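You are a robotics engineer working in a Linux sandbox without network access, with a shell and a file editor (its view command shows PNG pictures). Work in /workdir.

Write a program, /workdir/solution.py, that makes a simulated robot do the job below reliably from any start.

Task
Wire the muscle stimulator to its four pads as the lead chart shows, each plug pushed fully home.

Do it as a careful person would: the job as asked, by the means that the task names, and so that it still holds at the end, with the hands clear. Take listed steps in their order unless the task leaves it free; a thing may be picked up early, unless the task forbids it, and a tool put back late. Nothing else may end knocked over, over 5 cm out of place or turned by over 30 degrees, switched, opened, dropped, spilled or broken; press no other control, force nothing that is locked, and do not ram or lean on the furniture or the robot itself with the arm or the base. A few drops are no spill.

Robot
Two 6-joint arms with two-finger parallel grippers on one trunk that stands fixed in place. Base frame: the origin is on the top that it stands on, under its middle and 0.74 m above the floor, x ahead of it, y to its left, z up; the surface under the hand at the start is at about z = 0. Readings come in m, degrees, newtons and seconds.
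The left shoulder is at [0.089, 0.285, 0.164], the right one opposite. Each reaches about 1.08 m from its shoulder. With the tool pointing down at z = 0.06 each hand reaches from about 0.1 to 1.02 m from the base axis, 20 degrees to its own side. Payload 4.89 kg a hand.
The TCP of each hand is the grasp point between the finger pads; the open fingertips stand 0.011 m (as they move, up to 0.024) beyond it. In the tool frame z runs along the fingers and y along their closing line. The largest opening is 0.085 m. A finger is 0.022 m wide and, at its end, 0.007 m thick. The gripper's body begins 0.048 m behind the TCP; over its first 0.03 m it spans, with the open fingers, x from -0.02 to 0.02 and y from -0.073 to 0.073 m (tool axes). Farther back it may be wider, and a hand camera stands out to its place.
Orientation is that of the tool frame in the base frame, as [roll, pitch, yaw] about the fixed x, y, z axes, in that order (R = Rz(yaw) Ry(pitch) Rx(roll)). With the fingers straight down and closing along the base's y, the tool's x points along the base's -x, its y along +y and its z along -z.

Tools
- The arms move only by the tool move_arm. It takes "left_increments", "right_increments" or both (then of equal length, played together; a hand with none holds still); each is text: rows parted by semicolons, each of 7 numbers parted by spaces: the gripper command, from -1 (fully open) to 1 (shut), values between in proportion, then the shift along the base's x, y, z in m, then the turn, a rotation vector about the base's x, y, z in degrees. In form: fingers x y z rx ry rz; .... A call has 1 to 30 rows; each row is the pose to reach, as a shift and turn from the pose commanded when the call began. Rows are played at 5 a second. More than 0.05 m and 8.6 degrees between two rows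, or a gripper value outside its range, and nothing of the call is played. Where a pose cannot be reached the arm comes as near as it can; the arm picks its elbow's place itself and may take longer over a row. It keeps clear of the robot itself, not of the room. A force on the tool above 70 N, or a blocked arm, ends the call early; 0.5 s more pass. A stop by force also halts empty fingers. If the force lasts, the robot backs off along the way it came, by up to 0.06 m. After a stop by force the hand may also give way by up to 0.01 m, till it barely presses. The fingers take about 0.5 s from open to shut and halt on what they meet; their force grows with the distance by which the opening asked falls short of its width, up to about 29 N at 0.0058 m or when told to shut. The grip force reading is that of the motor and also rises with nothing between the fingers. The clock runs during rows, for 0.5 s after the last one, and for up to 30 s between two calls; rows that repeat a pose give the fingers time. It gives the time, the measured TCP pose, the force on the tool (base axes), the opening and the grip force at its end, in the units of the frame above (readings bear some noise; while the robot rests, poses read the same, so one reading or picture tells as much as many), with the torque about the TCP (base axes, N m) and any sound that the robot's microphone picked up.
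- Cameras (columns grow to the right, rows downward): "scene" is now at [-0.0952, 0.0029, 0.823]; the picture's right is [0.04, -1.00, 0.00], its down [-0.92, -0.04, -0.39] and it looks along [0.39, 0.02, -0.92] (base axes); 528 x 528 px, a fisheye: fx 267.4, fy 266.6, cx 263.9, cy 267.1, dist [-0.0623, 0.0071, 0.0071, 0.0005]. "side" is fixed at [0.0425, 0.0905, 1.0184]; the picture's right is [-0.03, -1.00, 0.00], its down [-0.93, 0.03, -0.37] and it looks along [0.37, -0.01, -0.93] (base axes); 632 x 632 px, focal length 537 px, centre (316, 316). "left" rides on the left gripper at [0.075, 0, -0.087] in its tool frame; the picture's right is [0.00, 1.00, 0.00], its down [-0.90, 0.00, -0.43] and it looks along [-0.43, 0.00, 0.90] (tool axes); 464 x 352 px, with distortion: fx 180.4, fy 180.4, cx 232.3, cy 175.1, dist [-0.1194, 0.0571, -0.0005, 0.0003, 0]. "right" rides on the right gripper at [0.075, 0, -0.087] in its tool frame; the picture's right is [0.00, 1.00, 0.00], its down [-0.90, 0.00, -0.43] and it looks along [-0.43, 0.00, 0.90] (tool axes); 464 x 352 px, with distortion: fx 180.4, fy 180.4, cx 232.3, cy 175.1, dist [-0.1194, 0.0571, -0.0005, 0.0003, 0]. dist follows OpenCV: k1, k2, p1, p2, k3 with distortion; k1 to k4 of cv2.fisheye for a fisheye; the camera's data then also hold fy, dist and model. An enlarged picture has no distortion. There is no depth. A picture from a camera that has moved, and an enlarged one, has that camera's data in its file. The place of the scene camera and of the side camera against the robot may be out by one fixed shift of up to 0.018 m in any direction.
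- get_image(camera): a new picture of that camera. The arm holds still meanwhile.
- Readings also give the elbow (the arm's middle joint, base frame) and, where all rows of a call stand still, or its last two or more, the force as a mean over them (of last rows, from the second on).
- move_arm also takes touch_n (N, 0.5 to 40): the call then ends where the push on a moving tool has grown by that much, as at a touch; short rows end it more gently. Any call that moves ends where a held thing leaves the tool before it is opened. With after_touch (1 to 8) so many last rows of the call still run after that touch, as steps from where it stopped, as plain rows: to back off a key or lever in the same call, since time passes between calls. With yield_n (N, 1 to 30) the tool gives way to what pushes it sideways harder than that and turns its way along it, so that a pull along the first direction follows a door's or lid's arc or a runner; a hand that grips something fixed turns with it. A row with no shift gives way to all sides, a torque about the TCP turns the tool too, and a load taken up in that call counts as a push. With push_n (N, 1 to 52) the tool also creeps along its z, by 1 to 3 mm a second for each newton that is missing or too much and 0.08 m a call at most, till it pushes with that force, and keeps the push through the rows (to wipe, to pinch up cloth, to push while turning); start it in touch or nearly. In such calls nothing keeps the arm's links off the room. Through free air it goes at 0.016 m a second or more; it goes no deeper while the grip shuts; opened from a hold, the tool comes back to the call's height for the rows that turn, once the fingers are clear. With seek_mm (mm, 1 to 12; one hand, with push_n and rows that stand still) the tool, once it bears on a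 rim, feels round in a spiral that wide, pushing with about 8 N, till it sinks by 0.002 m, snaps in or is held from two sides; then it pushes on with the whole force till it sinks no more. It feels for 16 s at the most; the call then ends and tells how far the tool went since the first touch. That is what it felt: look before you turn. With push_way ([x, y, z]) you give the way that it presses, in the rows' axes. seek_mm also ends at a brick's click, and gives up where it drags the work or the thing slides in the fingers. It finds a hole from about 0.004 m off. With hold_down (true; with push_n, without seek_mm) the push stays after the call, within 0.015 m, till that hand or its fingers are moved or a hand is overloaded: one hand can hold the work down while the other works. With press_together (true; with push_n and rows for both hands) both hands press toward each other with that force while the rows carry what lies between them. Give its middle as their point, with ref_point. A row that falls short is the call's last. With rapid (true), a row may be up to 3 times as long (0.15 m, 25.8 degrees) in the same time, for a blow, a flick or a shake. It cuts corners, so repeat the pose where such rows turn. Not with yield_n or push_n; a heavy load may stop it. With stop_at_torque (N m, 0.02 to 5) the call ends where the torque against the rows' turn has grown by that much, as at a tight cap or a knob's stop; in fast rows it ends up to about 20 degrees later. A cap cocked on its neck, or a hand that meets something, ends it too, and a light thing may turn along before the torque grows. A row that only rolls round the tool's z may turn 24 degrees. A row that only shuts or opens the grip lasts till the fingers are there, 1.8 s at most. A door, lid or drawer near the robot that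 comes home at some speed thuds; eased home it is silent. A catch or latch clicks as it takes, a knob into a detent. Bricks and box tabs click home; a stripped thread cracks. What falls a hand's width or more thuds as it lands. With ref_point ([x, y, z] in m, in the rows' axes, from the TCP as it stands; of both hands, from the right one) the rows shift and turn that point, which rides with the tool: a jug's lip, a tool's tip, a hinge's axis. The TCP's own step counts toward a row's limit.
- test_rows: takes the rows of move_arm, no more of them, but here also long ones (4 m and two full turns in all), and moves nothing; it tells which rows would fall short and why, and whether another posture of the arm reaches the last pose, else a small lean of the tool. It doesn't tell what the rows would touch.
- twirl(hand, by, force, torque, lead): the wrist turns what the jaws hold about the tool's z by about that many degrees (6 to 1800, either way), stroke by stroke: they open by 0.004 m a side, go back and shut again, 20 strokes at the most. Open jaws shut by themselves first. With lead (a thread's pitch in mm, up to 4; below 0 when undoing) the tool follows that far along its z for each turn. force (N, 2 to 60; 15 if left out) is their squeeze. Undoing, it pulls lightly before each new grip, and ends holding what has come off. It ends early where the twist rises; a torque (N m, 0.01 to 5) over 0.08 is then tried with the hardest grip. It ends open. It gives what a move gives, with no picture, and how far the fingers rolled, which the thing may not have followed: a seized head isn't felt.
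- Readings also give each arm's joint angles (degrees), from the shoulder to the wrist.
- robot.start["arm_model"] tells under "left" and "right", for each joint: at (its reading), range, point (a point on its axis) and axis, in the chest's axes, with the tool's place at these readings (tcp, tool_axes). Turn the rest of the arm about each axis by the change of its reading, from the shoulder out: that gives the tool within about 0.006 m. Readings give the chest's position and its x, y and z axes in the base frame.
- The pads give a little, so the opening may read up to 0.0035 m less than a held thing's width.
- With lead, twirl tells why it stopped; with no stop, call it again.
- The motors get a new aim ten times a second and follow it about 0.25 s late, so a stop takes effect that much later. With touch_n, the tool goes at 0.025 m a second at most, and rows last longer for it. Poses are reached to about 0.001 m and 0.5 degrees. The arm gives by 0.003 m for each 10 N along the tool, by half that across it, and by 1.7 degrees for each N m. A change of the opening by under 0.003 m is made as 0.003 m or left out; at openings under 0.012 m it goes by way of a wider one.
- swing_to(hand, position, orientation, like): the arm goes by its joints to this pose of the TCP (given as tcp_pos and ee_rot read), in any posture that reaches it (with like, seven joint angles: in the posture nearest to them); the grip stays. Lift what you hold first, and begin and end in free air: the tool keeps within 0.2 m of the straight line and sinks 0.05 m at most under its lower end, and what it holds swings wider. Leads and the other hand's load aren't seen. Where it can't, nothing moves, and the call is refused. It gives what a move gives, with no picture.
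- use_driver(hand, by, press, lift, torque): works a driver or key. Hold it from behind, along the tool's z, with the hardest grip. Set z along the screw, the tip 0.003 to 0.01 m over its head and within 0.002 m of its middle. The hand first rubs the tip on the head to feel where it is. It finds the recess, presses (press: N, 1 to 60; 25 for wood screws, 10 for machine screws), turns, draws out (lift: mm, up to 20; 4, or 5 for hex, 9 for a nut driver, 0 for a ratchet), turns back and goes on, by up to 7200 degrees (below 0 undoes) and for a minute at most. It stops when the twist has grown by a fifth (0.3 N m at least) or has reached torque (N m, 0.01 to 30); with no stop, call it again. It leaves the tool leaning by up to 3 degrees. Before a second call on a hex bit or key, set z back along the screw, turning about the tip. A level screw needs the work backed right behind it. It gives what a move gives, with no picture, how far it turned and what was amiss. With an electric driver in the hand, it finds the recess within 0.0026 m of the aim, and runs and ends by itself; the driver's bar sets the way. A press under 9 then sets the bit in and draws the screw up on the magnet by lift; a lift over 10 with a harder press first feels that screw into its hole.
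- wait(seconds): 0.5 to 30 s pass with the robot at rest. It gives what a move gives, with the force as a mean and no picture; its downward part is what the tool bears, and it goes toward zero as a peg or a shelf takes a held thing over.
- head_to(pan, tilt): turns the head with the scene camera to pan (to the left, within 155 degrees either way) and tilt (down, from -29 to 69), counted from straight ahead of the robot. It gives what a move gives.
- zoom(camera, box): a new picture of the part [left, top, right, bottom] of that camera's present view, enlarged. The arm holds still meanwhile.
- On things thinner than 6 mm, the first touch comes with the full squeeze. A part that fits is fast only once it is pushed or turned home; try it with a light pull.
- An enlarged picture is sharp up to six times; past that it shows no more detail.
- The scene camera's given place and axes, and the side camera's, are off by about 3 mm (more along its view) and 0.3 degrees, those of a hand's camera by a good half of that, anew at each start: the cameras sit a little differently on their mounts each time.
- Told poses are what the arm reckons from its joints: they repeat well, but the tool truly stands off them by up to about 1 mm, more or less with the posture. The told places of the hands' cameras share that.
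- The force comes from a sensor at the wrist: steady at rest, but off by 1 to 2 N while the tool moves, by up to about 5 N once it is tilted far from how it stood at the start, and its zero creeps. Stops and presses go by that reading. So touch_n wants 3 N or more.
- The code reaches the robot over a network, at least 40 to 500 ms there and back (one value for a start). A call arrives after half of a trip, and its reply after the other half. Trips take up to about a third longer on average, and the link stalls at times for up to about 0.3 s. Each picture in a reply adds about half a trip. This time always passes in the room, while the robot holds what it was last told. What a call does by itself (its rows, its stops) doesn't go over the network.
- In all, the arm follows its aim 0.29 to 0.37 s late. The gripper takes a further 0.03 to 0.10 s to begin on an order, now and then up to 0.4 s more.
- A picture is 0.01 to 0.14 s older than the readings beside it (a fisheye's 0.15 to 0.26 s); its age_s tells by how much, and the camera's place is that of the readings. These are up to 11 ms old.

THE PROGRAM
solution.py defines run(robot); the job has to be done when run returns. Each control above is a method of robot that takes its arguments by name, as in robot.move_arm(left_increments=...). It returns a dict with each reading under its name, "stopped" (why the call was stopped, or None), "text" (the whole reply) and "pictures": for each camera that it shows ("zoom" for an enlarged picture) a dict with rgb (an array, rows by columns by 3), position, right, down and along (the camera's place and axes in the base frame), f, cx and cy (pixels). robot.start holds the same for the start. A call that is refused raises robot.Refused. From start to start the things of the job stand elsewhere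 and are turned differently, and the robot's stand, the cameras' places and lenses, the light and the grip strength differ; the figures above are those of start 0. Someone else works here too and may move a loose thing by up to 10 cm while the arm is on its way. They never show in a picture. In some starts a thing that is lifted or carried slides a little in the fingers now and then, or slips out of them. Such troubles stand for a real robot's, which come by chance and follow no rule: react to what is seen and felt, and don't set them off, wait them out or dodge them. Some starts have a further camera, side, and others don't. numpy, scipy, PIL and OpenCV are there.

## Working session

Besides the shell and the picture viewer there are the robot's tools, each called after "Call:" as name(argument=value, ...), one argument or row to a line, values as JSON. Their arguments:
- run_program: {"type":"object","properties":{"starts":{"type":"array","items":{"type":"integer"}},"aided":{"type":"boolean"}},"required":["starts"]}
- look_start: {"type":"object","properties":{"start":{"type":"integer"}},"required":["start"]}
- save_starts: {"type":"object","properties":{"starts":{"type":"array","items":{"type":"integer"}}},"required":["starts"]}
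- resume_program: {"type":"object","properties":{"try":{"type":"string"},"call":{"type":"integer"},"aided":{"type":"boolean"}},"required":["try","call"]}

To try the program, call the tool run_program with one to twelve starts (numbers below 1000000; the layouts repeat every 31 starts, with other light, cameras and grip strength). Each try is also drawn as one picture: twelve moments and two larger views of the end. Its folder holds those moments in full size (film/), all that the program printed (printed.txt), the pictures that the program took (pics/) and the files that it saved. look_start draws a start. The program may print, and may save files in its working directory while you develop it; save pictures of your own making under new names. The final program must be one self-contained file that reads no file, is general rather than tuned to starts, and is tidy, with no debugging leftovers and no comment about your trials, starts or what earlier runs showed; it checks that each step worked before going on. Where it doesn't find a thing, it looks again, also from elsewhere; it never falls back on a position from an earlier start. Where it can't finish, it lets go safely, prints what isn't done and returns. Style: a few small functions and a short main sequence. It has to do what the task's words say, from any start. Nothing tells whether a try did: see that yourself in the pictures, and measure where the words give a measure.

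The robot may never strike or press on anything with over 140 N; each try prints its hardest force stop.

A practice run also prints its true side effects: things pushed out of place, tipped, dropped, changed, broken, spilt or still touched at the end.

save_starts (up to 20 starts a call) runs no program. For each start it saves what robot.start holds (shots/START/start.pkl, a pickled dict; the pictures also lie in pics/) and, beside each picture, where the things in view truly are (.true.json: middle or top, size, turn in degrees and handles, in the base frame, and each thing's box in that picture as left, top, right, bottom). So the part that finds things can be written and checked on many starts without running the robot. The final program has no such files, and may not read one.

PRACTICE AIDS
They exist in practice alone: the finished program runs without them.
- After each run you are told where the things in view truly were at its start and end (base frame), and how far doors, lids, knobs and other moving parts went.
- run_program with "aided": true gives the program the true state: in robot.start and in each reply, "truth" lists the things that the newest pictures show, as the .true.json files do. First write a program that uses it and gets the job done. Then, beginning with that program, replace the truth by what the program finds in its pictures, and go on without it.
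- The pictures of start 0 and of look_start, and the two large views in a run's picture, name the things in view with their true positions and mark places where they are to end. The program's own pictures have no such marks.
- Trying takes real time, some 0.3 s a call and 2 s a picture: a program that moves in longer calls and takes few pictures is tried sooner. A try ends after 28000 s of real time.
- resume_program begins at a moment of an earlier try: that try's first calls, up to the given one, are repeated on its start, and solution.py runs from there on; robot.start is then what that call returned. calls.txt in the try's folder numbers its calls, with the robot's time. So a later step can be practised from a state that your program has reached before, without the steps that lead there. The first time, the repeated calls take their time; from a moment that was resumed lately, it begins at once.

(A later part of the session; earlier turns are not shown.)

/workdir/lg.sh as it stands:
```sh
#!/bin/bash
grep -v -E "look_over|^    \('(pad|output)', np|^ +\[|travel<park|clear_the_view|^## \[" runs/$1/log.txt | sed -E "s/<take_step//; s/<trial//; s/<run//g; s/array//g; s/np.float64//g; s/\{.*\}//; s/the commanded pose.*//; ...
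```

```bash
cd /workdir && ./lg.sh 022_start14 170; ./lg.sh 022_start17 170 | grep -E "work|pinch'|landing|##"; ./lg.sh 022_start11 | tail -18
```

```text
8 z002 look<look_at_chart<read_wiring scene real 30
11 z005 look<read_wiring scene real 42
    ('pinch', 'left', ([  0.201,   0.592,   0.   , 110.   ]), (0, -20), (0.016770509831248524))
    ('landing', (([ 0.48, -0.08,  0.  , 15.  ]), 90))
    ('work', 'green', ['pad', 'output'], 'move_lead', ([  0.201,   0.592,   0.   , 110.   ]), '')
15 t30 travel<pinch<move_lead l [0.3571 0.5037 0.2918] [-169, 9, 108] F [0.2, -0.2, -0.1] w 0.0156 0.0    
16 t33 travel<pinch<move_lead l [0.1912 0.6186 0.1109] [180, 20, 110] F [-0.3, -0.2, 0.2] w 0.0156 0.0    
17 z009 look<sight<pinch left real 79
## green lead: the green lead is not where it was
## green lead: there is no room to take it
    ('pinch', 'right', ([ 0.1695,  0.1945,  0.    , 90.    ]), (0, 0), (0.07666159403508388))
    ('landing', (([ 0.12, -0.08,  0.  , 15.  ]), 90))
    ('work', 'red', ['pad', 'output'], 'move_lead', ([ 0.1695,  0.1945,  0.    , 90.    ]), '')
23 t54 travel<pinch<move_lead r [0.1641 0.162  0.3239] [179, 0, 135] F [-0.1, 0.1, 0.5] w 0.016 0.1    
24 t57 travel<pinch<move_lead r [0.1693 0.1947 0.1131] [-180, 0, 90] F [0.6, 0.1, -0.1] w 0.016 0.0    
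25 z013 look<sight<pinch right real 124
26 t59 come_down<pinch<move_lead r [0.1635 0.1927 0.0447] [-180, 0, 84] F [0.1, 0.2, 0.2] w 0.016 0.1    
27 t61 come_down<pinch<move_lead r [0.1635 0.193  0.0245] [-180, 0, 84] F [0.4, 0.1, 1.3] w 0.016 0.0    row 6 (right hand): TOUCH; the 
28 t62 grip<take<pinch r [0.1634 0.193  0.0247] [-180, 0, 84] F [0.3, 1.0, 1.3] w 0.0027 40.9    
29 t84 move_lead r [0.17   0.1946 0.5434] [180, 0, 90] F [-0.1, 0.2, -0.8] w 0.0023 40.8    
30 t89 move_lead r [ 0.1787 -0.0645  0.3883] [180, 0, 105] F [0.1, -0.1, -0.3] w 0.0023 40.7    
31 t93 move_lead r [0.4583 0.0101 0.0323] [180, 0, 105] F [-0.5, 0.4, 0.5] w 0.0023 41.2    
32 t94 grip<let_go<move_lead r [0.4582 0.0102 0.0321] [180, 0, 105] F [-0.2, 0.6, 0.3] w 0.0163 0.0    
33 t96 let_go<move_lead r [0.4581 0.0098 0.1321] [180, 0, 105] F [0.0, -0.1, -0.1] w 0.0163 0.0    
## green lead: there is no room to take it
    ('work', 'red', ['pad', 'output'], 'plug_in', ([  0.4485,  -0.05  ,   0.    , 320.    ]), ('right', 55))
39 t111 travel<pick_plug<plug_in r [0.3452 0.065  0.1682] [-167, -44, -56] F [-0.4, 0.5, -1.4] w 0.0262 0.1    
40 t113 travel<pick_plug<plug_in r [0.3792 0.0083 0.0746] [180, -55, -40] F [-1.4, 0.2, -1.1] w 0.0262 0.0    
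41 z017 look<sight<pick_plug right real 278
42 t114 come_down<pick_plug<plug_in r [ 0.4147 -0.0326  0.0395] [180, -55, -46] F [-1.0, 0.3, -1.2] w 0.0262 0.0    
43 t116 come_down<pick_plug<plug_in r [ 0.4217 -0.0398  0.0232] [180, -55, -46] F [-1.8, 0.4, -1.3] w 0.0262 0.1    
44 z018 look<pick_plug<plug_in right real 291
    ('plug', 0.22, ([-1.3176,  2.1698,  0.0997, -3.0828, 11.6336,  0.026 ]))
## red lead: the red plug is not where it should be
45 t118 grip<let_go<withdraw r [ 0.4217 -0.0398  0.0231] [180, -55, -46] F [-1.7, 0.2, -1.1] w 0.0262 0.1    
46 t120 let_go<withdraw r [ 0.3989 -0.0161  0.106 ] [180, -55, -46] F [-1.3, 0.4, -1.8] w 0.0262 0.1    
    ('pinch', 'left', ([  0.201 ,   0.5905,   0.    , 110.    ]), (0, -20), (0.01544344521148055))
    ('landing', (([ 0.48, -0.08,  0.  , 15.  ]), 90))
    ('work', 'green', ['pad', 'output'], 'move_lead', ([  0.201 ,   0.5905,   0.    , 110.    ]), '')
52 t136 travel<pinch<move_lead l [0.3412 0.53   0.2679] [-170, 11, 108] F [-0.1, 0.4, -1.0] w 0.0156 0.1    
53 t139 travel<pinch<move_lead l [0.1912 0.6165 0.1103] [180, 20, 110] F [-1.0, 1.1, -0.1] w 0.0156 0.1    
54 z022 look<sight<pinch left real 339
## green lead: the green lead is not where it was
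    ('pinch', 'left', ([  0.201 ,   0.5905,   0.    , 110.    ]), (0, -20), (0.016770509831248327))
    ('landing', (([ 0.48, -0.08,  0.  , 15.  ]), 90))
    ('work', 'green', ['pad', 'output'], 'move_lead', ([  0.201 ,   0.5905,   0.    , 110.    ]), '')
60 t161 travel<pinch<move_lead l [0.3408 0.5299 0.268 ] [-169, 11, 108] F [0.1, -0.7, -0.7] w 0.0156 0.0    
61 t163 travel<pinch<move_lead l [0.1916 0.6175 0.111 ] [180, 20, 110] F [-0.4, 0.7, -0.4] w 0.0156 0.1    
62 z026 look<sight<pinch left real 382
## green lead: the green lead is not where it was
    ('pinch', 'right', ([  0.1845,   0.1255,   0.    , 150.    ]), (0, 0), (0.0335410196624968))
    ('landing', (([0.44, 0.  , 0.  , 0.  ]), 90))
    ('work', 'red', ['pad', 'output'], 'move_lead', ([  0.1845,   0.1255,   0.    , 150.    ]), '')
    ('pinch', 'right', ([  0.306 ,  -0.0395,   0.    , 150.    ]), (0, 0), (0.03824264635194587))
    ('landing', (([ 0.18, -0.02,  0.  ,  0.  ]), 90))
    ('work', 'blue', ['pad', 'output'], 'move_lead', ([  0.306 ,  -0.0395,   0.    , 150.    ]), '')
83 t148 find_hole<plug_in l [0.2451 0.2056 0.0681] [-180, 44, 15] F [-1.0, -0.6, 0.4] w 0.0119 24.6    row 8 (left hand): TOUCH; the c
    ('peck', (0, 0), 2.5, (([-0.0037, -0.0011,  0.0212]), ([0.6997, 0.    , 0.7144])))
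84 t149 find_hole<plug_in l [0.2438 0.2057 0.0755] [-180, 44, 15] F [-1.3, -1.2, -1.1] w 0.0119 25.0    
85 t150 find_hole<plug_in l [0.243  0.2055 0.0738] [-180, 44, 15] F [-0.8, -1.4, 0.0] w 0.0119 24.4    
86 t152 find_hole<plug_in l [0.2436 0.2053 0.0699] [-180, 44, 15] F [-0.9, -0.8, 1.2] w 0.0119 25.0    row 7 (left hand): TOUCH; the c
    ('peck', (0, 1.6), 0.7, (([-0.0037, -0.0011,  0.0212]), ([0.6997, 0.    , 0.7144])))
87 t152 find_hole<plug_in l [0.2424 0.2054 0.0754] [-180, 44, 15] F [-1.9, -0.8, -0.3] w 0.0119 25.0    
88 t153 find_hole<plug_in l [0.2458 0.2066 0.0732] [-180, 44, 15] F [-1.0, -1.5, 0.3] w 0.0119 25.2    
89 t156 find_hole<plug_in l [0.246  0.2059 0.0651] [-180, 45, 15] F [-1.7, -1.4, 5.6] w 0.0119 24.9    
    ('peck', (0, -1.6), 5.4, (([-0.0037, -0.0011,  0.0212]), ([0.6997, 0.    , 0.7144])))
90 t158 push_home<plug_in l [0.2461 0.2061 0.0602] [-180, 45, 15] F [-2.7, -0.5, 2.0] w 0.0119 24.9    row 7 (left hand): TOUCH; the c
    ('pushed', 10.3, ([-3.6809, -0.0723, -1.343 ]))
91 t159 grip<push_home<plug_in l [0.246  0.2061 0.0603] [180, 44, 15] F [-1.2, -0.9, 0.7] w 0.0168 0.0    
92 t161 grip<push_home<plug_in l [0.246  0.2061 0.0604] [180, 44, 15] F [-1.8, -0.7, 1.1] w 0.0119 24.5    
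93 t162 push_home<plug_in l [0.2464 0.2058 0.0586] [180, 45, 15] F [-0.9, -1.9, 0.4] w 0.0119 24.4    row 5 (left hand): TOUCH; the c
    ('pushed', 12.0, ([-2.0475,  0.378 , -1.6005]))
94 t163 grip<let_go<push_home l [0.2464 0.2063 0.0591] [180, 45, 15] F [-1.5, -0.6, 0.0] w 0.0259 0.1    
95 t165 let_go<push_home<plug_in l [0.2729 0.2137 0.1474] [180, 44, 15] F [-1.3, -1.2, -0.1] w 0.0259 0.1    
```

```bash
cd /workdir && ls && wc -l src/* && cat build.sh && cat src/p0_head.py src/p2_arm.py
```

```text
__pycache__
br.py
build.sh
cal.py
cal2.py
devlib.py
devtail.py
ed.py
fitc.py
fz.py
held.py
lg.sh
meas.py
mm.py
mont.py
pics
pl.py
plan.py
pm.py
pm2.py
rect.py
runs
seat.py
seat2.py
seg.py
shots
sl.py
solution.py
src
src_021
start0
sw.py
sw2.py
t1.py
t2.py
t3.py
t4.py
t5.py
t6.py
t7.py
tab.py
tv.py
tv1.py
v
vz.py
zz.py
   82 src/p0_head.py
  358 src/p1_vision.py
  171 src/p2_arm.py
  287 src/p3_scene.py
  346 src/p4_plugs.py
  192 src/p5_cords.py
  113 src/p6_main.py
 1549 total
#!/bin/bash
# build.sh [final | trialfile]
cd /workdir
if [ "$1" = final ]; then cat src/p[0-8]*.py | grep -v DEBUG | cat -s > /dev/null; python strip.py; else cat src/p[0-8]*.py $1 devtail.py > solution.py; fi
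python -m py_compile solution.py
"""Wire the muscle stimulator to its four pads as the lead chart shows.

The head camera surveys the table and reads the chart. The right hand seats each lead's plugs,
first in the pad, then in the output, aiming with its own camera. A lead that it cannot take
where it lies is carried by its cord to a free place first. Lengths are in m, angles in degrees.
"""
from contextlib import suppress
from dataclasses import dataclass, field
from itertools import product, takewhile

import cv2
import numpy as np
from scipy import ndimage
from scipy.optimize import least_squares, linear_sum_assignment
from scipy.spatial import cKDTree
from scipy.spatial.distance import cdist
from scipy.spatial.transform import Rotation

X, Y, UP = np.eye(3)

HUES = {'red': -30, 'blue': 113, 'yellow': -80, 'green': -163}
CHROMA = {'red': 0.8, 'blue': 0.75, 'yellow': 0.9, 'green': 0.47}
GLYPHS = {'A': '01110 01110 01010 01010 11011 11111 11011', 'B': '11110 11011 11011 11110 11011 11011 11111',
          'C': '01110 11011 11010 11000 11000 11011 01110', 'D': '11110 11011 11011 11011 11011 11011 11110'}

PIN, BODY, PLUG_RADIUS, FILLET, CORD = 0.014, 0.0282, 0.006, 0.001, 0.5
SLEEVE, SLEEVE_RADII = 0.01, (0.004, 0.0028)
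BOARD, BOARD_TOP = (-0.075, 0.075, -0.11, 0.11), 0.008
DISC_RADIUS, DISC_TOP, HOLE_RADIUS = 0.0289, 0.01, 0.0023
PADS = np.array([[u, v, 0.028] for u in (0.037, -0.037) for v in (0.045, -0.045)])
CASE, CASE_TOP = (-0.055, 0.055, -0.1, 0.1), 0.074
LABEL, DISPLAY = (-0.02, 0.0435, -0.0878, 0.0878), (-0.0136, 0.0152, -0.0002, 0.08)
SOCKETS = np.array([[-0.055, v, 0.036] for v in (0.066, 0.022, -0.022, -0.066)])
HOME = 0.002
THINGS = {'pad': 'pad board', 'output': 'muscle stimulator'}
SHAPES = {'pad': (BOARD, BOARD_TOP), 'output': (CASE, CASE_TOP)}


class Trouble(Exception):
    """A step did not work."""


# ---------------------------------------------------------------- geometry

def unit(v):
    return v / np.linalg.norm(v, axis=-1, keepdims=True)


def turn(axis, degrees):
    return Rotation.from_rotvec(np.asarray(axis) * degrees, degrees=True).as_matrix()


def angle_of(R):
    return np.degrees(np.arccos(np.clip((np.trace(R) - 1) / 2, -1, 1)))


def heading(degrees):
    return turn(UP, degrees)[:, 0]


def tilted(pose):
    return turn(UP, pose[3]) @ turn([*pose[4:], 0, 0, 0][:3], 1)


def placed(pose, points):
    """Base-frame places of points of a thing whose pose is (x, y, z, yaw), or that with roll and pitch."""
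    return np.asarray(points) @ tilted(pose).T + pose[:3]


def grid(low, high, step):
    """Points (x, y) of a rectangle, x along the rows."""
    return np.stack(np.meshgrid(*(np.arange(a, b + step / 2, step) for a, b in zip(low, high)), indexing='ij'), -1)


def at_height(xy, z):
    return np.concatenate([xy, np.full(np.shape(xy)[:-1] + (1,), z)], -1)


def inside(u, v, box):
    return (u > box[0]) & (u < box[1]) & (v > box[2]) & (v < box[3])


# ---------------------------------------------------------------- the arms

SHOULDER, UPPER_ARM, FOREARM, SIDESTEP, WRIST, TOOL = np.array([0.06, -0.42, 0.164]), 0.425, 0.392, 0.134, 0.1, 0.242
MIRROR = {'right': np.array([1, 1, 1]), 'left': np.array([1, -1, 1])}
LIMITS = np.array([[-160, 160], [-85, 100], [12, 158], [-58, 265], [15, 165], [-168, 168]])
OTHER = {'right': 'left', 'left': 'right'}
ARMS_APART = 0.03
PARK = np.array([80, -15, 45, 30, 90, 0])
FINGERTIP, PAD_HALF = 0.0235, 0.011
LENS_PLACE, LENS_AXES = np.array([0.075, 0, -0.087]), np.array([[0, -0.9, -0.43], [1, 0, 0], [0, -0.43, 0.9]])
# Balls (x, y, z, radius) that cover the nearly shut hand and its camera, in the tool frame.
HAND_BALLS = np.array([(x, side * y, z, r) for side in (1, -1) for x, y, z, r in (
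    (0.006, 0.017, 0.018, 0.005), (-0.006, 0.017, 0.018, 0.005), (0, 0.014, 0.005, 0.01), (0, 0.019, -0.01, 0.012),
    (0, 0.03, -0.03, 0.016), (0, 0.038, -0.05, 0.018), (0, 0.048, -0.07, 0.019))] + [
    (0.081, 0, -0.1, 0.026), (0.05, 0, -0.125, 0.02), (0, 0, -0.1, 0.04), (0, 0, -0.14, 0.04), (0, 0, -0.19, 0.042)])
FINGER_BALLS = HAND_BALLS[:, 2] > 0


def ball_chain(start, end, radius, count):
    return np.c_[np.linspace(start, end, count), np.full(count, radius)]


POST_BALLS = np.vstack([ball_chain([0, 0, 0.02], [-0.1, 0, 0.8], 0.03, 20), [[0.035, 0, 0.085, 0.03]]])


def forward(hand, q):
    """The TCP pose at these joint angles, and balls covering the arm's outer links and its base."""
    pan, lift, elbow, pitch, swing, roll = np.radians(q)
    out, side = np.array([np.cos(pan), np.sin(pan), 0]), np.array([-np.sin(pan), np.cos(pan), 0])
    joint = SHOULDER + UPPER_ARM * (np.sin(lift) * out + np.cos(lift) * UP)
    wrist = joint + FOREARM * (np.sin(lift + elbow) * out + np.cos(lift + elbow) * UP)
    slope = lift + elbow - pitch
    ahead, below = np.cos(slope) * out - np.sin(slope) * UP, -np.sin(slope) * out - np.cos(slope) * UP
    flange = wrist + SIDESTEP * side + WRIST * ahead
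    z = np.sin(swing) * below + np.cos(swing) * side
    x = -np.cos(roll) * ahead - np.sin(roll) * np.cross(z, ahead)
    links = np.vstack([ball_chain(flange, flange - WRIST * ahead, 0.045, 3),
                       ball_chain(wrist + 0.07 * side, wrist - 0.013 * side, 0.045, 3),
                       ball_chain(wrist, joint, 0.045, 8), ball_chain(joint, joint + 0.147 * side, 0.058, 3),
                       ball_chain(joint + 0.138 * side, SHOULDER + 0.138 * side, 0.052, 8)[1:-1]])
    base = np.vstack([ball_chain(SHOULDER * [1, 1, 0], SHOULDER - 0.1 * UP, 0.075, 2),
                      ball_chain(SHOULDER - 0.06 * UP, SHOULDER + 0.02 * UP, 0.06, 3),
                      ball_chain(SHOULDER + 0.05 * side, SHOULDER + 0.155 * side, 0.058, 4)])
    m = MIRROR[hand]
    R = np.c_[x * m, np.cross(z * m, x * m), z * m]
    return ((flange + TOOL * z) * m, R), links * np.r_[m, 1], base * np.r_[m, 1]


def hand_balls(pose):
    return np.c_[HAND_BALLS[:, :3] @ pose[1].T + pose[0], HAND_BALLS[:, 3]]


def arm_balls(hand, q):
    pose, links, base = forward(hand, q)
    return np.vstack([hand_balls(pose), links, base])


def gaps_between(ours, theirs):
    """For each of our balls, the gap to the nearest of theirs."""
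    return (cdist(ours[:, :3], theirs[:, :3]) - theirs[:, 3]).min(1) - ours[:, 3]


def inverse(hand, pose):
    """Joint angles for a TCP pose, elbow up, or None."""
    p, x, z = (v * MIRROR[hand] for v in (pose[0], pose[1][:, 0], pose[1][:, 2]))
    flange = p - TOOL * z - SHOULDER
    if np.hypot(*flange[:2]) <= SIDESTEP:
        return None
    pan = np.arctan2(flange[1], flange[0]) - np.arcsin(SIDESTEP / np.hypot(*flange[:2]))
    out, side = np.array([np.cos(pan), np.sin(pan), 0]), np.array([-np.sin(pan), np.cos(pan), 0])
    slope = np.arctan2(-z @ out, -z[2])
    ahead = np.cos(slope) * out - np.sin(slope) * UP
    wrist = flange - SIDESTEP * side - WRIST * ahead
    cosine = (wrist @ wrist - UPPER_ARM ** 2 - FOREARM ** 2) / (2 * UPPER_ARM * FOREARM)
    if abs(cosine) > 1:
        return None
    elbow = np.arccos(cosine)
    lift = np.arctan2(wrist @ out, wrist[2]) - np.arctan2(FOREARM * np.sin(elbow), UPPER_ARM + FOREARM * cosine)
    q = np.degrees([pan, lift, elbow, lift + elbow - slope, np.arccos(np.clip(z @ side, -1, 1)),
                    np.arctan2(-x @ np.cross(z, ahead), -x @ ahead)])
    return q if ((q > LIMITS[:, 0]) & (q < LIMITS[:, 1])).all() else None


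def shifted(pose, by):
    return pose[0] + by, pose[1]


def between(a, b, share):
    turning = Rotation.from_matrix(b[1] @ a[1].T).as_rotvec(degrees=True)
    return a[0] + share * (b[0] - a[0]), turn(turning, share) @ a[1]


def rows_apart(a, b, step):
    return max(np.linalg.norm(a[0] - b[0]) / step, angle_of(a[1] @ b[1].T) / 7)


def straight(start, end, step):
    """Poses along a straight line, one for each row."""
    count = max(1, int(np.ceil(rows_apart(start, end, step))))
    return [between(start, end, k / count) for k in range(1, count + 1)]


def swung(hand, start, end, step):
    """Poses on the way from one set of joint angles to another, one for each row."""
    probe = [forward(hand, q)[0] for q in np.linspace(start, end, 13)]
    count = int(np.ceil(12.5 * max(rows_apart(a, b, step) for a, b in zip(probe, probe[1:]))))
    return [forward(hand, q)[0] for q in np.linspace(start, end, count + 1)[1:]]


class Arm:
    """One arm, with its latest readings, balls that cover it and the pose that it was last told."""

    def __init__(self, robot, hand):
        self.robot, self.hand = robot, hand
        self.read(robot.start)
        self.told, self.opening, self.taken_at, self.bracing = self.pose, min(self.width, 0.085), None, False

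    def read(self, reply):
        def value(name):
            return np.array(reply[f'{self.hand}_{name}'])
        self.pose = value('tcp_pos'), Rotation.from_euler('xyz', value('ee_rot'), degrees=True).as_matrix()
        self.q, self.width, self.force = np.delete(value('joint angles'), 2), value('width'), value('wrist_force')
        self.stopped = reply['stopped']
        self.balls = arm_balls(self.hand, self.q)

    def play(self, poses, **options):
        """Go through these poses; False if the arm was stopped or fell short."""
        for first in range(0, len(poses), 20):
            part, start = poses[first:first + 20], self.told
            rows = [[1 - self.opening / 0.0425, *(p - start[0]),
                     *Rotation.from_matrix(R @ start[1].T).as_rotvec(degrees=True)] for p, R in part]
            text = '; '.join(' '.join(f'{number:.5f}' for number in row) for row in rows)
            try:
                self.read(self.robot.move_arm(**{f'{self.hand}_increments': text}, **options))
            except self.robot.Refused as refusal:
                raise Trouble(f'a move of the {self.hand} arm was refused: {refusal}') from refusal
            load, (p, R) = np.linalg.norm(self.force), part[-1]
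            if self.stopped or np.linalg.norm(self.pose[0] - p) > 0.003 + 0.0004 * load \
                    or angle_of(self.pose[1] @ R.T) > 3 + 0.1 * load:
                self.told = self.pose
                return False
            self.told = between(part[-1], self.pose, 0.25 if load < 2.5 else 0)
        return True

    def follow(self, poses, **options):
        if not self.play(poses, **options):
            raise Trouble(f'the {self.hand} arm did not get there: {self.stopped}')

    def go(self, pose, step=0.04, **options):
        self.follow(straight(self.told, pose, step), **options)

    def grip(self, opening):
        self.opening = opening
        self.play([self.told])

    def take(self):
        self.taken_at = self.pose
        self.grip(0)

    def look(self, at=None, zoom=1.0):
        """An undistorted picture from the hand camera: all of its view, or enlarged round a point."""
        lens, (p, R) = self.robot.start['pictures'][self.hand], self.pose
        size = np.array(lens['rgb'].shape[1::-1])
        middle = size / 2
        if at is not None:
            ray = (R.T @ (at - p) - LENS_PLACE) @ LENS_AXES
            middle = np.clip(lens['f'] * ray[:2] / ray[2] + middle, size / zoom / 2, size - size / zoom / 2)
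        box = np.r_[middle - size / zoom / 2, middle + size / zoom / 2]
        return self.robot.zoom(camera=self.hand, box=np.round(box).astype(int).tolist())['pictures']['zoom']
```

```bash
cd /workdir && cat src/p1_vision.py
```

```text
# ---------------------------------------------------------------- pictures

def project(pic, points):
    """Pixels of base-frame points; the slight distortion of a hand camera is left out."""
    p = np.asarray(points) - pic['position']
    ray = np.stack([p @ pic['right'], p @ pic['down']], -1) / np.maximum(p @ pic['along'], 1e-4)[..., None]
    if pic.get('model') == 'fisheye':
        r = np.linalg.norm(ray, axis=-1, keepdims=True) + 1e-9
        ray *= np.arctan(r) * np.polyval([*pic['dist'][::-1], 1], np.arctan(r) ** 2) / r
    return ray * pic['f'] + [pic['cx'], pic['cy']]


def sample(image, pixels):
    return cv2.remap(np.float32(image), np.float32(pixels), None, cv2.INTER_LINEAR, borderMode=cv2.BORDER_REPLICATE)


def log_colours(pic):
    """The picture in logarithms, with its exposure and colour cast taken out."""
    rgb = np.float32(pic['rgb'])
    white = np.median(rgb[rgb.sum(-1) >= np.median(rgb.sum(-1))], 0)
    return np.log((rgb / (white + 1) + 0.08) / 1.08)


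def top_view(pics, points):
    """The colours that the pictures show at a grid of points; neutral where none shows them."""
    total, weights = 0, 1e-6
    for pic in pics:
        pixels = project(pic, points)
        margin = np.minimum(pixels, np.array(pic['rgb'].shape[1::-1]) - 1 - pixels).min(-1, keepdims=True)
        weight = np.clip(margin / 25, 0, 1) * (pic['f'] / 500) ** 4
        total, weights = total + weight * sample(log_colours(pic), pixels), weights + weight
    return np.float32(total / weights)


def tint(log, colour):
    """About 1 where the picture has this lead's colour, 0 where it is grey or of another colour."""
    red, green, blue = np.moveaxis(log, -1, 0)
    chroma = (red - green + 1.155j * (blue - (red + green) / 2)) * np.exp(-1j * np.radians(HUES[colour]))
    return np.float32(np.maximum(chroma.real - 2.5 * np.maximum(abs(chroma.imag) - 0.15 * chroma.real, 0), 0)
                      / CHROMA[colour])


def disc(diameter, step):
    return cv2.getStructuringElement(cv2.MORPH_ELLIPSE, (int(diameter / step) | 1,) * 2)


def contrast(log, step):
    """Local contrast, limited so that print under glare counts as much as any."""
    grey = cv2.GaussianBlur(log[..., 0], (0, 0), 0.001 / step)
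    return np.tanh((grey - cv2.GaussianBlur(grey, (0, 0), 0.004 / step)) / 0.04)


def balanced(*zones):
    """A template from (zone, weight) pairs: the weighted sum of the image's means over the zones."""
    return sum(weight * zone / zone.sum() for zone, weight in zones)


def plug_template(u, v):
    half = BODY / 2
    return balanced((inside(u, v, (-half, half, -0.005, 0.005)), 0.8),
                    (inside(u, v, (-half - 0.016, -half, -0.002, 0.002)), 0.2),
                    (inside(u, abs(v), (-half, half, 0.007, 0.011)), -0.5),
                    (inside(u, abs(v), (-half - 0.01, -half - 0.001, 0.0045, 0.008)), -0.25),
                    (inside(u, v, (half + 0.001, half + 0.009, -0.006, 0.006)), -0.5))


def cord_template(u, v):
    return balanced((inside(u, v, (-0.01, 0.01, -0.0014, 0.0014)), 1),
                    (inside(u, abs(v), (-0.012, 0.012, 0.004, 0.009)), -2.5))


def board_template(u, v):
    r = np.hypot(abs(u) - PADS[0, 0], abs(v) - PADS[0, 1]) - DISC_RADIUS
    return balanced(((r > 0) & (r < 0.006), 0.5), ((r < 0) & (r > -0.006), -0.5))


def case_template(u, v):
    def rim(box, near, far):
        grow = np.array([-1, 1, -1, 1])
        return inside(u, v, box + far * grow) & ~inside(u, v, box + near * grow)
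    return sum(balanced((rim(box, -0.004, 0), weight), (rim(box, 0, 0.004), -weight))
               for box, weight in ((CASE, 0.15), (LABEL, -0.2), (DISPLAY, 0.15)))


def match(image, step, template, reach, yaws, slant=(0, 0)):
    """For each pixel, the best score of the template over these turns, and that turn.

    A round thing looks wider from the side; slant is how far the line of sight runs for each metre that it falls.
    """
    offsets, scores = grid([-round(reach / step) * step] * 2, [round(reach / step) * step] * 2, step), []
    for yaw in yaws:
        along, across = turn(UP, yaw)[:2, :2].T
        kernel = template(offsets @ along, offsets @ across / np.hypot(1, across @ slant))
        scores.append(cv2.filter2D(np.float32(image), -1, np.float32(kernel), borderType=cv2.BORDER_CONSTANT))
    return np.max(scores, 0), np.asarray(yaws)[np.argmax(scores, 0)]


def peaks(score, yaw, xy, least, apart):
    """Poses (x, y, 0, yaw) at the score's peaks, the best first."""
    score, found = score.copy(), []
    while score.max() > least:
        best = np.unravel_index(score.argmax(), score.shape)
        found.append(np.array([*xy[best], 0, yaw[best]]))
        score[np.linalg.norm(xy - xy[best], axis=-1) < apart] = 0
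    return found


def find_flat(pics, end, low, high, yaws, least):
    """Pose of the thing that takes this end of the leads, within a rectangle, or None."""
    template, z = (board_template, BOARD_TOP) if end == 'pad' else (case_template, CASE_TOP)
    step = 0.002
    xy = grid(np.subtract(low, 0.1), np.add(high, 0.1), step)
    score, yaw = match(contrast(top_view(pics, at_height(xy, z)), step), step, template, 0.11, yaws)
    DEBUG.append((end, round(score.max(), 2)))
    return next(iter(peaks(score, yaw, xy, least, 9)), None)


def lead_mask(log, colour, step):
    """Soft mask of a colour, cut at half of its local strength so that shade and blur do not matter."""
    strength = cv2.morphologyEx(tint(log, colour), cv2.MORPH_CLOSE, disc(0.003, step))
    nearby = cv2.dilate(strength, disc(0.009, step))
    mask = np.clip((strength / np.maximum(nearby, 0.45) - 0.35) / 0.3, 0, 1) * (nearby > 0.38)
    bulky = cv2.morphologyEx(np.uint8(strength > 0.25), cv2.MORPH_OPEN, disc(0.032, step))
    return mask * (1 - cv2.dilate(bulky, disc(0.012, step)))


def find_plugs(mask, xy, step, yaws, slant=(0, 0)):
    """Poses of the plugs that lie in a mask: the middle of the body, and the way the pin points."""
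    thick = cv2.morphologyEx(mask, cv2.MORPH_OPEN, disc(0.007 * np.hypot(1, np.hypot(*slant)), step))
    score, yaw = match((mask + thick) / 2, step, plug_template, 0.033, yaws, slant)
    return peaks(score * (score == cv2.dilate(score, disc(0.02, step))), yaw, xy, 0.6, 0.01)


def find_cord(mask, xy, step, yaws, apart):
    """Poses along a cord, wherever it runs with none of its own colour close by."""
    score, yaw = match(mask, step, cord_template, 0.016, yaws)
    return peaks(score, yaw, xy, 0.4, apart)


# ---------------------------------------------------------------- reading

def read_letters(patches):
    """The letters A to D, one in each of four grey patches."""
    models = [np.float32([list(row) for row in rows.split()]) for rows in GLYPHS.values()]
    likeness = np.zeros((4, 4))
    for row, patch in zip(likeness, patches):
        parts, _ = ndimage.label(patch < np.mean(np.percentile(patch, [8, 92])))
        sizes = np.bincount(parts.ravel(), minlength=2)[1:]
        if sizes.max():
            letter = parts == sizes.argmax() + 1
            letter = cv2.resize(np.float32(letter[ndimage.find_objects(np.uint8(letter))[0]]), (5, 7),
                                interpolation=cv2.INTER_AREA)
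            row[:] = [1 - abs(letter - model).mean() for model in models]
    rows, order = linear_sum_assignment(-likeness)
    DEBUG.append(likeness.round(2))
    if np.sort(likeness[rows, order])[1] < 0.7:
        raise Trouble('the letters are not legible')
    return [list(GLYPHS)[k] for k in order]


def find_bars(pic):
    """The chart's coloured bars from the top down, each as (colour, left end, right end) in pixels."""
    log, choices = log_colours(pic), []
    for colour in HUES:
        parts, _ = ndimage.label(tint(log, colour) > 0.4)
        choices.append([])
        for part in np.flatnonzero(np.bincount(parts.ravel())[1:] > 100) + 1:
            pixels = np.argwhere(parts == part)[:, ::-1]
            middle = pixels.mean(0)
            _, spread, (way, _) = np.linalg.svd(pixels - middle, full_matrices=False)
            if spread[1] < 0.12 * spread[0] and abs(way[0]) > 0.6:
                along = (pixels - middle) @ way * np.sign(way[0])
                choices[-1].append((colour, *(middle + way * np.sign(way[0]) * t for t in (along.min(), along.max()))))
    for bars in product(*choices):
        left, right = np.array([bar[1:] for bar in bars]).swapaxes(0, 1)
        length = np.linalg.norm(right - left, axis=1).mean()
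        if np.ptp(right - left, axis=0).max() < 0.25 * length and np.ptp(left, axis=0).max() < 0.8 * length:
            return sorted(bars, key=lambda bar: bar[2][1])
    raise Trouble('the lead chart is not in view')


def chart_sheet(bars):
    """The map from (share of a bar's length, line) on the chart to pixels."""
    ends = [(side, row) for row in range(4) for side in (0, 1)]
    return cv2.findHomography(np.float32(ends), np.float32([end for bar in bars for end in bar[1:]]))[0]


def read_chart(pic):
    """(colour, pad letter) for the outputs 1 to 4."""
    bars = find_bars(pic)
    sheet = chart_sheet(bars)
    spots = np.stack(np.meshgrid(np.linspace(1.03, 1.21, 36), np.linspace(-0.5, 0.5, 48)), -1)
    grey = log_colours(pic).max(-1)
    letters = read_letters([sample(grey, cv2.perspectiveTransform(spots + [0, row], sheet)) for row in range(4)])
    return [(bar[0], letter) for bar, letter in zip(bars, letters)]


def read_pads(pic, board):
    """The letter beside each of the board's pads."""
    spots = -grid((-0.02, -0.013), (0.02, 0.013), 0.0005)
    return read_letters([top_view([pic], placed(board, at_height(spots + [u, 2.03 * v], BOARD_TOP))).max(-1)
                         for u, v, _ in PADS])


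# ---------------------------------------------------------------- fitting outlines

def fit_edges(pic, image, outline, guess, spread, reaches, least):
    """Adjust the parameters of an outline till it lies on the image's edges; also gives the share that does.

    outline(p) gives points on the edges, and for each a step toward the side where the image is higher.
    """
    p, image = np.array(guess, float), cv2.GaussianBlur(np.float32(image), (0, 0), 0.8)
    for reach in reaches:
        points, uphill = outline(p)
        pixels = project(pic, points)
        along = project(pic, points + 1e-4 * uphill[:, 1]) - pixels
        normal = unit(along[:, ::-1] * [1, -1])
        normal *= np.sign(((project(pic, points + 1e-4 * uphill[:, 0]) - pixels) * normal).sum(1))[:, None]
        offsets = np.arange(-reach - 1, reach + 1.1, 0.25)
        profile = sample(image, pixels[:, None] + offsets[:, None] * normal[:, None])
        slope, offsets = (profile[:, 8:] - profile[:, :-8]) / 2, offsets[4:-4]
        steep = slope.max(1, keepdims=True)
        weight = np.maximum(slope - 0.6 * steep, 0) * (abs(offsets - offsets[slope.argmax(1), None]) < 3) + 1e-12
        edge = (weight * offsets).sum(1) / weight.sum(1)
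        shown = ((pixels > 3) & (pixels < np.array(image.shape[::-1]) - 4)).all(1)
        used = shown & (steep[:, 0] > least) & (abs(edge) < reach - 0.5)

        def misses(q):
            return (((project(pic, outline(q)[0]) - pixels) * normal).sum(1) - edge)[used] / max(reach / 6, 0.5)

        def costs(q):
            miss = misses(q)
            return np.r_[np.sign(miss) * np.sqrt(np.log1p(miss ** 2)), (q - guess) / spread]
        p = least_squares(costs, p, x_scale=spread, xtol=1e-4, ftol=1e-4).x
    return p, (abs(misses(p)) < 2).sum() / max(shown.sum(), 40)


def ring(middle, radius, count):
    """A level circle's points, with the outward and the running direction at each."""
    out = np.array([heading(a) for a in np.linspace(0, 360, count, endpoint=False)])
    return middle + radius * out, np.stack([out, np.cross(UP, out)], 1)


def frame_edges(box, z, sign):
    """A level rectangle's points, with the outward (or inward) and the running direction at each."""
    corners = np.array([[box[0], box[2], z], [box[1], box[2], z], [box[1], box[3], z], [box[0], box[3], z]])
    sides = [(np.linspace(a, b, 24)[2:-2], unit(b - a)) for a, b in zip(corners, np.roll(corners, -1, 0))]
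    return (np.vstack([points for points, _ in sides]),
            np.vstack([np.tile([sign * np.cross(way, UP), way], (20, 1, 1)) for _, way in sides]))


def joined(parts):
    return tuple(np.concatenate(part) for part in zip(*parts))


def flat_edges(end, eye):
    """The sharp edges of the board or the stimulator seen from a point, all in its own frame."""
    if end == 'output':
        return joined([frame_edges(LABEL, CASE_TOP, 1), frame_edges(DISPLAY, CASE_TOP, -1)])
    points, steps = joined([ring([*pad[:2], DISC_TOP], DISC_RADIUS, 40) for pad in PADS])
    points[((eye - points) * steps[:, 0]).sum(1) > 0, 2] = BOARD_TOP
    return joined([(points, steps)] + [ring(pad, HOLE_RADIUS, 16) for pad in PADS])


def fit_flat(pic, end, pose):
    """Exact pose (x, y, z, yaw, roll, pitch) of the board or the stimulator in a picture."""
    points, steps = flat_edges(end, (pic['position'] - pose[:3]) @ turn(UP, pose[3]))
    fitted, share = fit_edges(pic, np.exp(log_colours(pic)[..., 0]), lambda p: (placed(p, points), steps @ tilted(p).T),
                              np.r_[pose[:4], 0, 0], np.array([0.01, 0.01, 0.003, 5, 0.3, 0.3]), (12, 6, 3, 3), 0.01)
    DEBUG.append(('flat', round(share, 2), fitted))
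    if share < 0.3:
        raise Trouble(f'the {THINGS[end]} is not where it should be')
    return fitted


def plug_axes(axis, toward):
    """Columns: the way of the pin, the side, and the way across that lies nearest to the given one."""
    side = unit(np.cross(toward, axis))
    return np.c_[axis, side, np.cross(axis, side)]


def plug_edges(eye, middle, axis, swell):
    """The outline of a plug seen from a point: the sides of its body and its sleeve, and the body's rims."""
    _, side, facing = plug_axes(axis, eye - middle).T
    profile = np.vstack([np.linspace((BODY / 2 - 0.001, PLUG_RADIUS), (0.002 - BODY / 2, PLUG_RADIUS), 16),
                         np.linspace((-BODY / 2, SLEEVE_RADII[0]), (-BODY / 2 - SLEEVE, SLEEVE_RADII[1]), 12)[5:-1]])
    along, radius, parts = profile[:, :1], profile[:, 1:], []
    grazing = radius / ((eye - middle) @ facing)
    for hand in (side, -side):
        out = grazing * facing + np.sqrt(1 - grazing ** 2) * hand
        parts.append((middle + along * axis + (radius + swell) * out, [[-normal, axis] for normal in out]))
        for way, fillet, angles in ((axis, 0, range(26, 66, 3)), (-axis, FILLET, range(52, 74, 2))):
            half = -facing if (eye - middle) @ way > BODY / 2 else facing
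            cos, sin = np.cos(np.radians(angles))[:, None], np.sin(np.radians(angles))[:, None]
            core = middle + (BODY / 2 - fillet) * way + (PLUG_RADIUS - fillet) * (cos * half + sin * hand)
            normal = unit(np.cross(cos * hand - sin * half, eye - core))
            normal *= np.sign(normal @ way)[:, None]
            parts.append((core + (fillet + swell) * normal, np.stack([-normal, cos * hand - sin * half], 1)))
    return joined(parts)


def chroma(pic, colour):
    """How much of this colour the picture has, in a measure that blur leaves edges in place in."""
    red, green, blue = np.moveaxis(np.exp(log_colours(pic)), -1, 0)
    amount = ((red - green + 1.155j * (blue - (red + green) / 2)) * np.exp(-1j * np.radians(HUES[colour]))).real
    return amount / np.percentile(amount, 98)


def fit_plug(pic, colour, middle, axis, spread):
    """Exact middle and axis of a plug; spread is how far it may be off: along, aside, in depth, pitch and heading."""
    axes = plug_axes(axis, pic['position'] - middle)

    def pose(p):
        return middle + axes @ p[:3], turn(axes[:, 1:] @ p[3:5], 1) @ axis
    fitted, share = fit_edges(pic, chroma(pic, colour), lambda p: plug_edges(pic['position'], *pose(p), p[5]),
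                              np.zeros(6), np.r_[spread, 0.0001], (24, 10, 4, 3), 0.02)
    DEBUG.append(('plug', round(float(share), 2), fitted * [1e3, 1e3, 1e3, 1, 1, 1e3]))
    if share < 0.35:
        raise Trouble(f'the {colour} plug is not where it should be')
    return pose(fitted)


def seat_gap(pic, colour, hole, way):
    """How far the plug in a hole stands out from home, or None if no plug of this colour is seen there."""
    _, side, facing = plug_axes(way, pic['position'] - hole).T
    step, flank = 0.00025, 0.0046
    out = np.arange(-0.03, 0.07, step)
    lines = hole - out[:, None] * way + np.array([[-flank], [flank]])[..., None] * side
    log = sample(log_colours(pic), project(pic, lines))
    hidden = np.clip(np.max([tint(log, other) for other in HUES if other != colour], 0) / 0.3 - 0.5, 0, 1)
    seen = 1.02 - ndimage.maximum_filter1d(hidden, 9)
    flanks, seen = (np.clip(tint(log, colour) / 0.6, 0, 1) * seen).sum(0), seen.sum(0)
    slant = abs((pic['position'] - hole) @ way / ((pic['position'] - hole) @ facing))
    half, gaps = BODY / 2 + slant * np.sqrt(PLUG_RADIUS ** 2 - flank ** 2), np.arange(-0.003, PIN, step)
    beyond = abs(out - BODY / 2 - gaps[:, None]) - half
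    zones = (beyond < 0, 0.5), (abs(beyond + 0.002) < 0.002, 0.5), (abs(beyond - 0.002) < 0.002, -1)
    scores = sum(weight * (zone @ flanks) / (zone @ seen) for zone, weight in zones)
    DEBUG.append(('seat', colour, round(float(scores.max()), 2), round(float(gaps[scores.argmax()] * 1e3), 1), round(float(scores[gaps < 0.0012].max()), 2)))
    return gaps[np.argmax(scores + 0.13 * (gaps < HOME - 0.0007))] if scores.max() > 0.33 else None


def finger_middle(pic, pose, opening):
    """Where along the tool's y the picture shows the middle between the two pads."""
    step, reach = 0.00005, 0.005
    y, z = np.meshgrid(np.arange(-1, 1 + 1e-6, step / (opening / 2 + 0.009 + reach)) * (opening / 2 + 0.009 + reach),
                       np.linspace(-0.008, 0.018, 27))
    faces = sample(log_colours(pic).mean(-1), project(pic, pose[0] + np.dstack([0 * y + PAD_HALF, y, z]) @ pose[1].T))
    edges = np.sqrt(abs(ndimage.gaussian_filter1d(faces.mean(0), 3, order=1)))
    edges -= ndimage.gaussian_filter1d(edges, 20)
    shifts = np.arange(-round(reach / step), round(reach / step) + 1)
    pad = np.arange(round((opening / 2 - 0.0003) / step), round((opening / 2 + 0.0085) / step))
    middles = len(edges) // 2 + shifts[:, None]
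    return shifts[(edges[middles + pad] * edges[middles - pad]).sum(1).argmax()] * step


DEBUG = []
```

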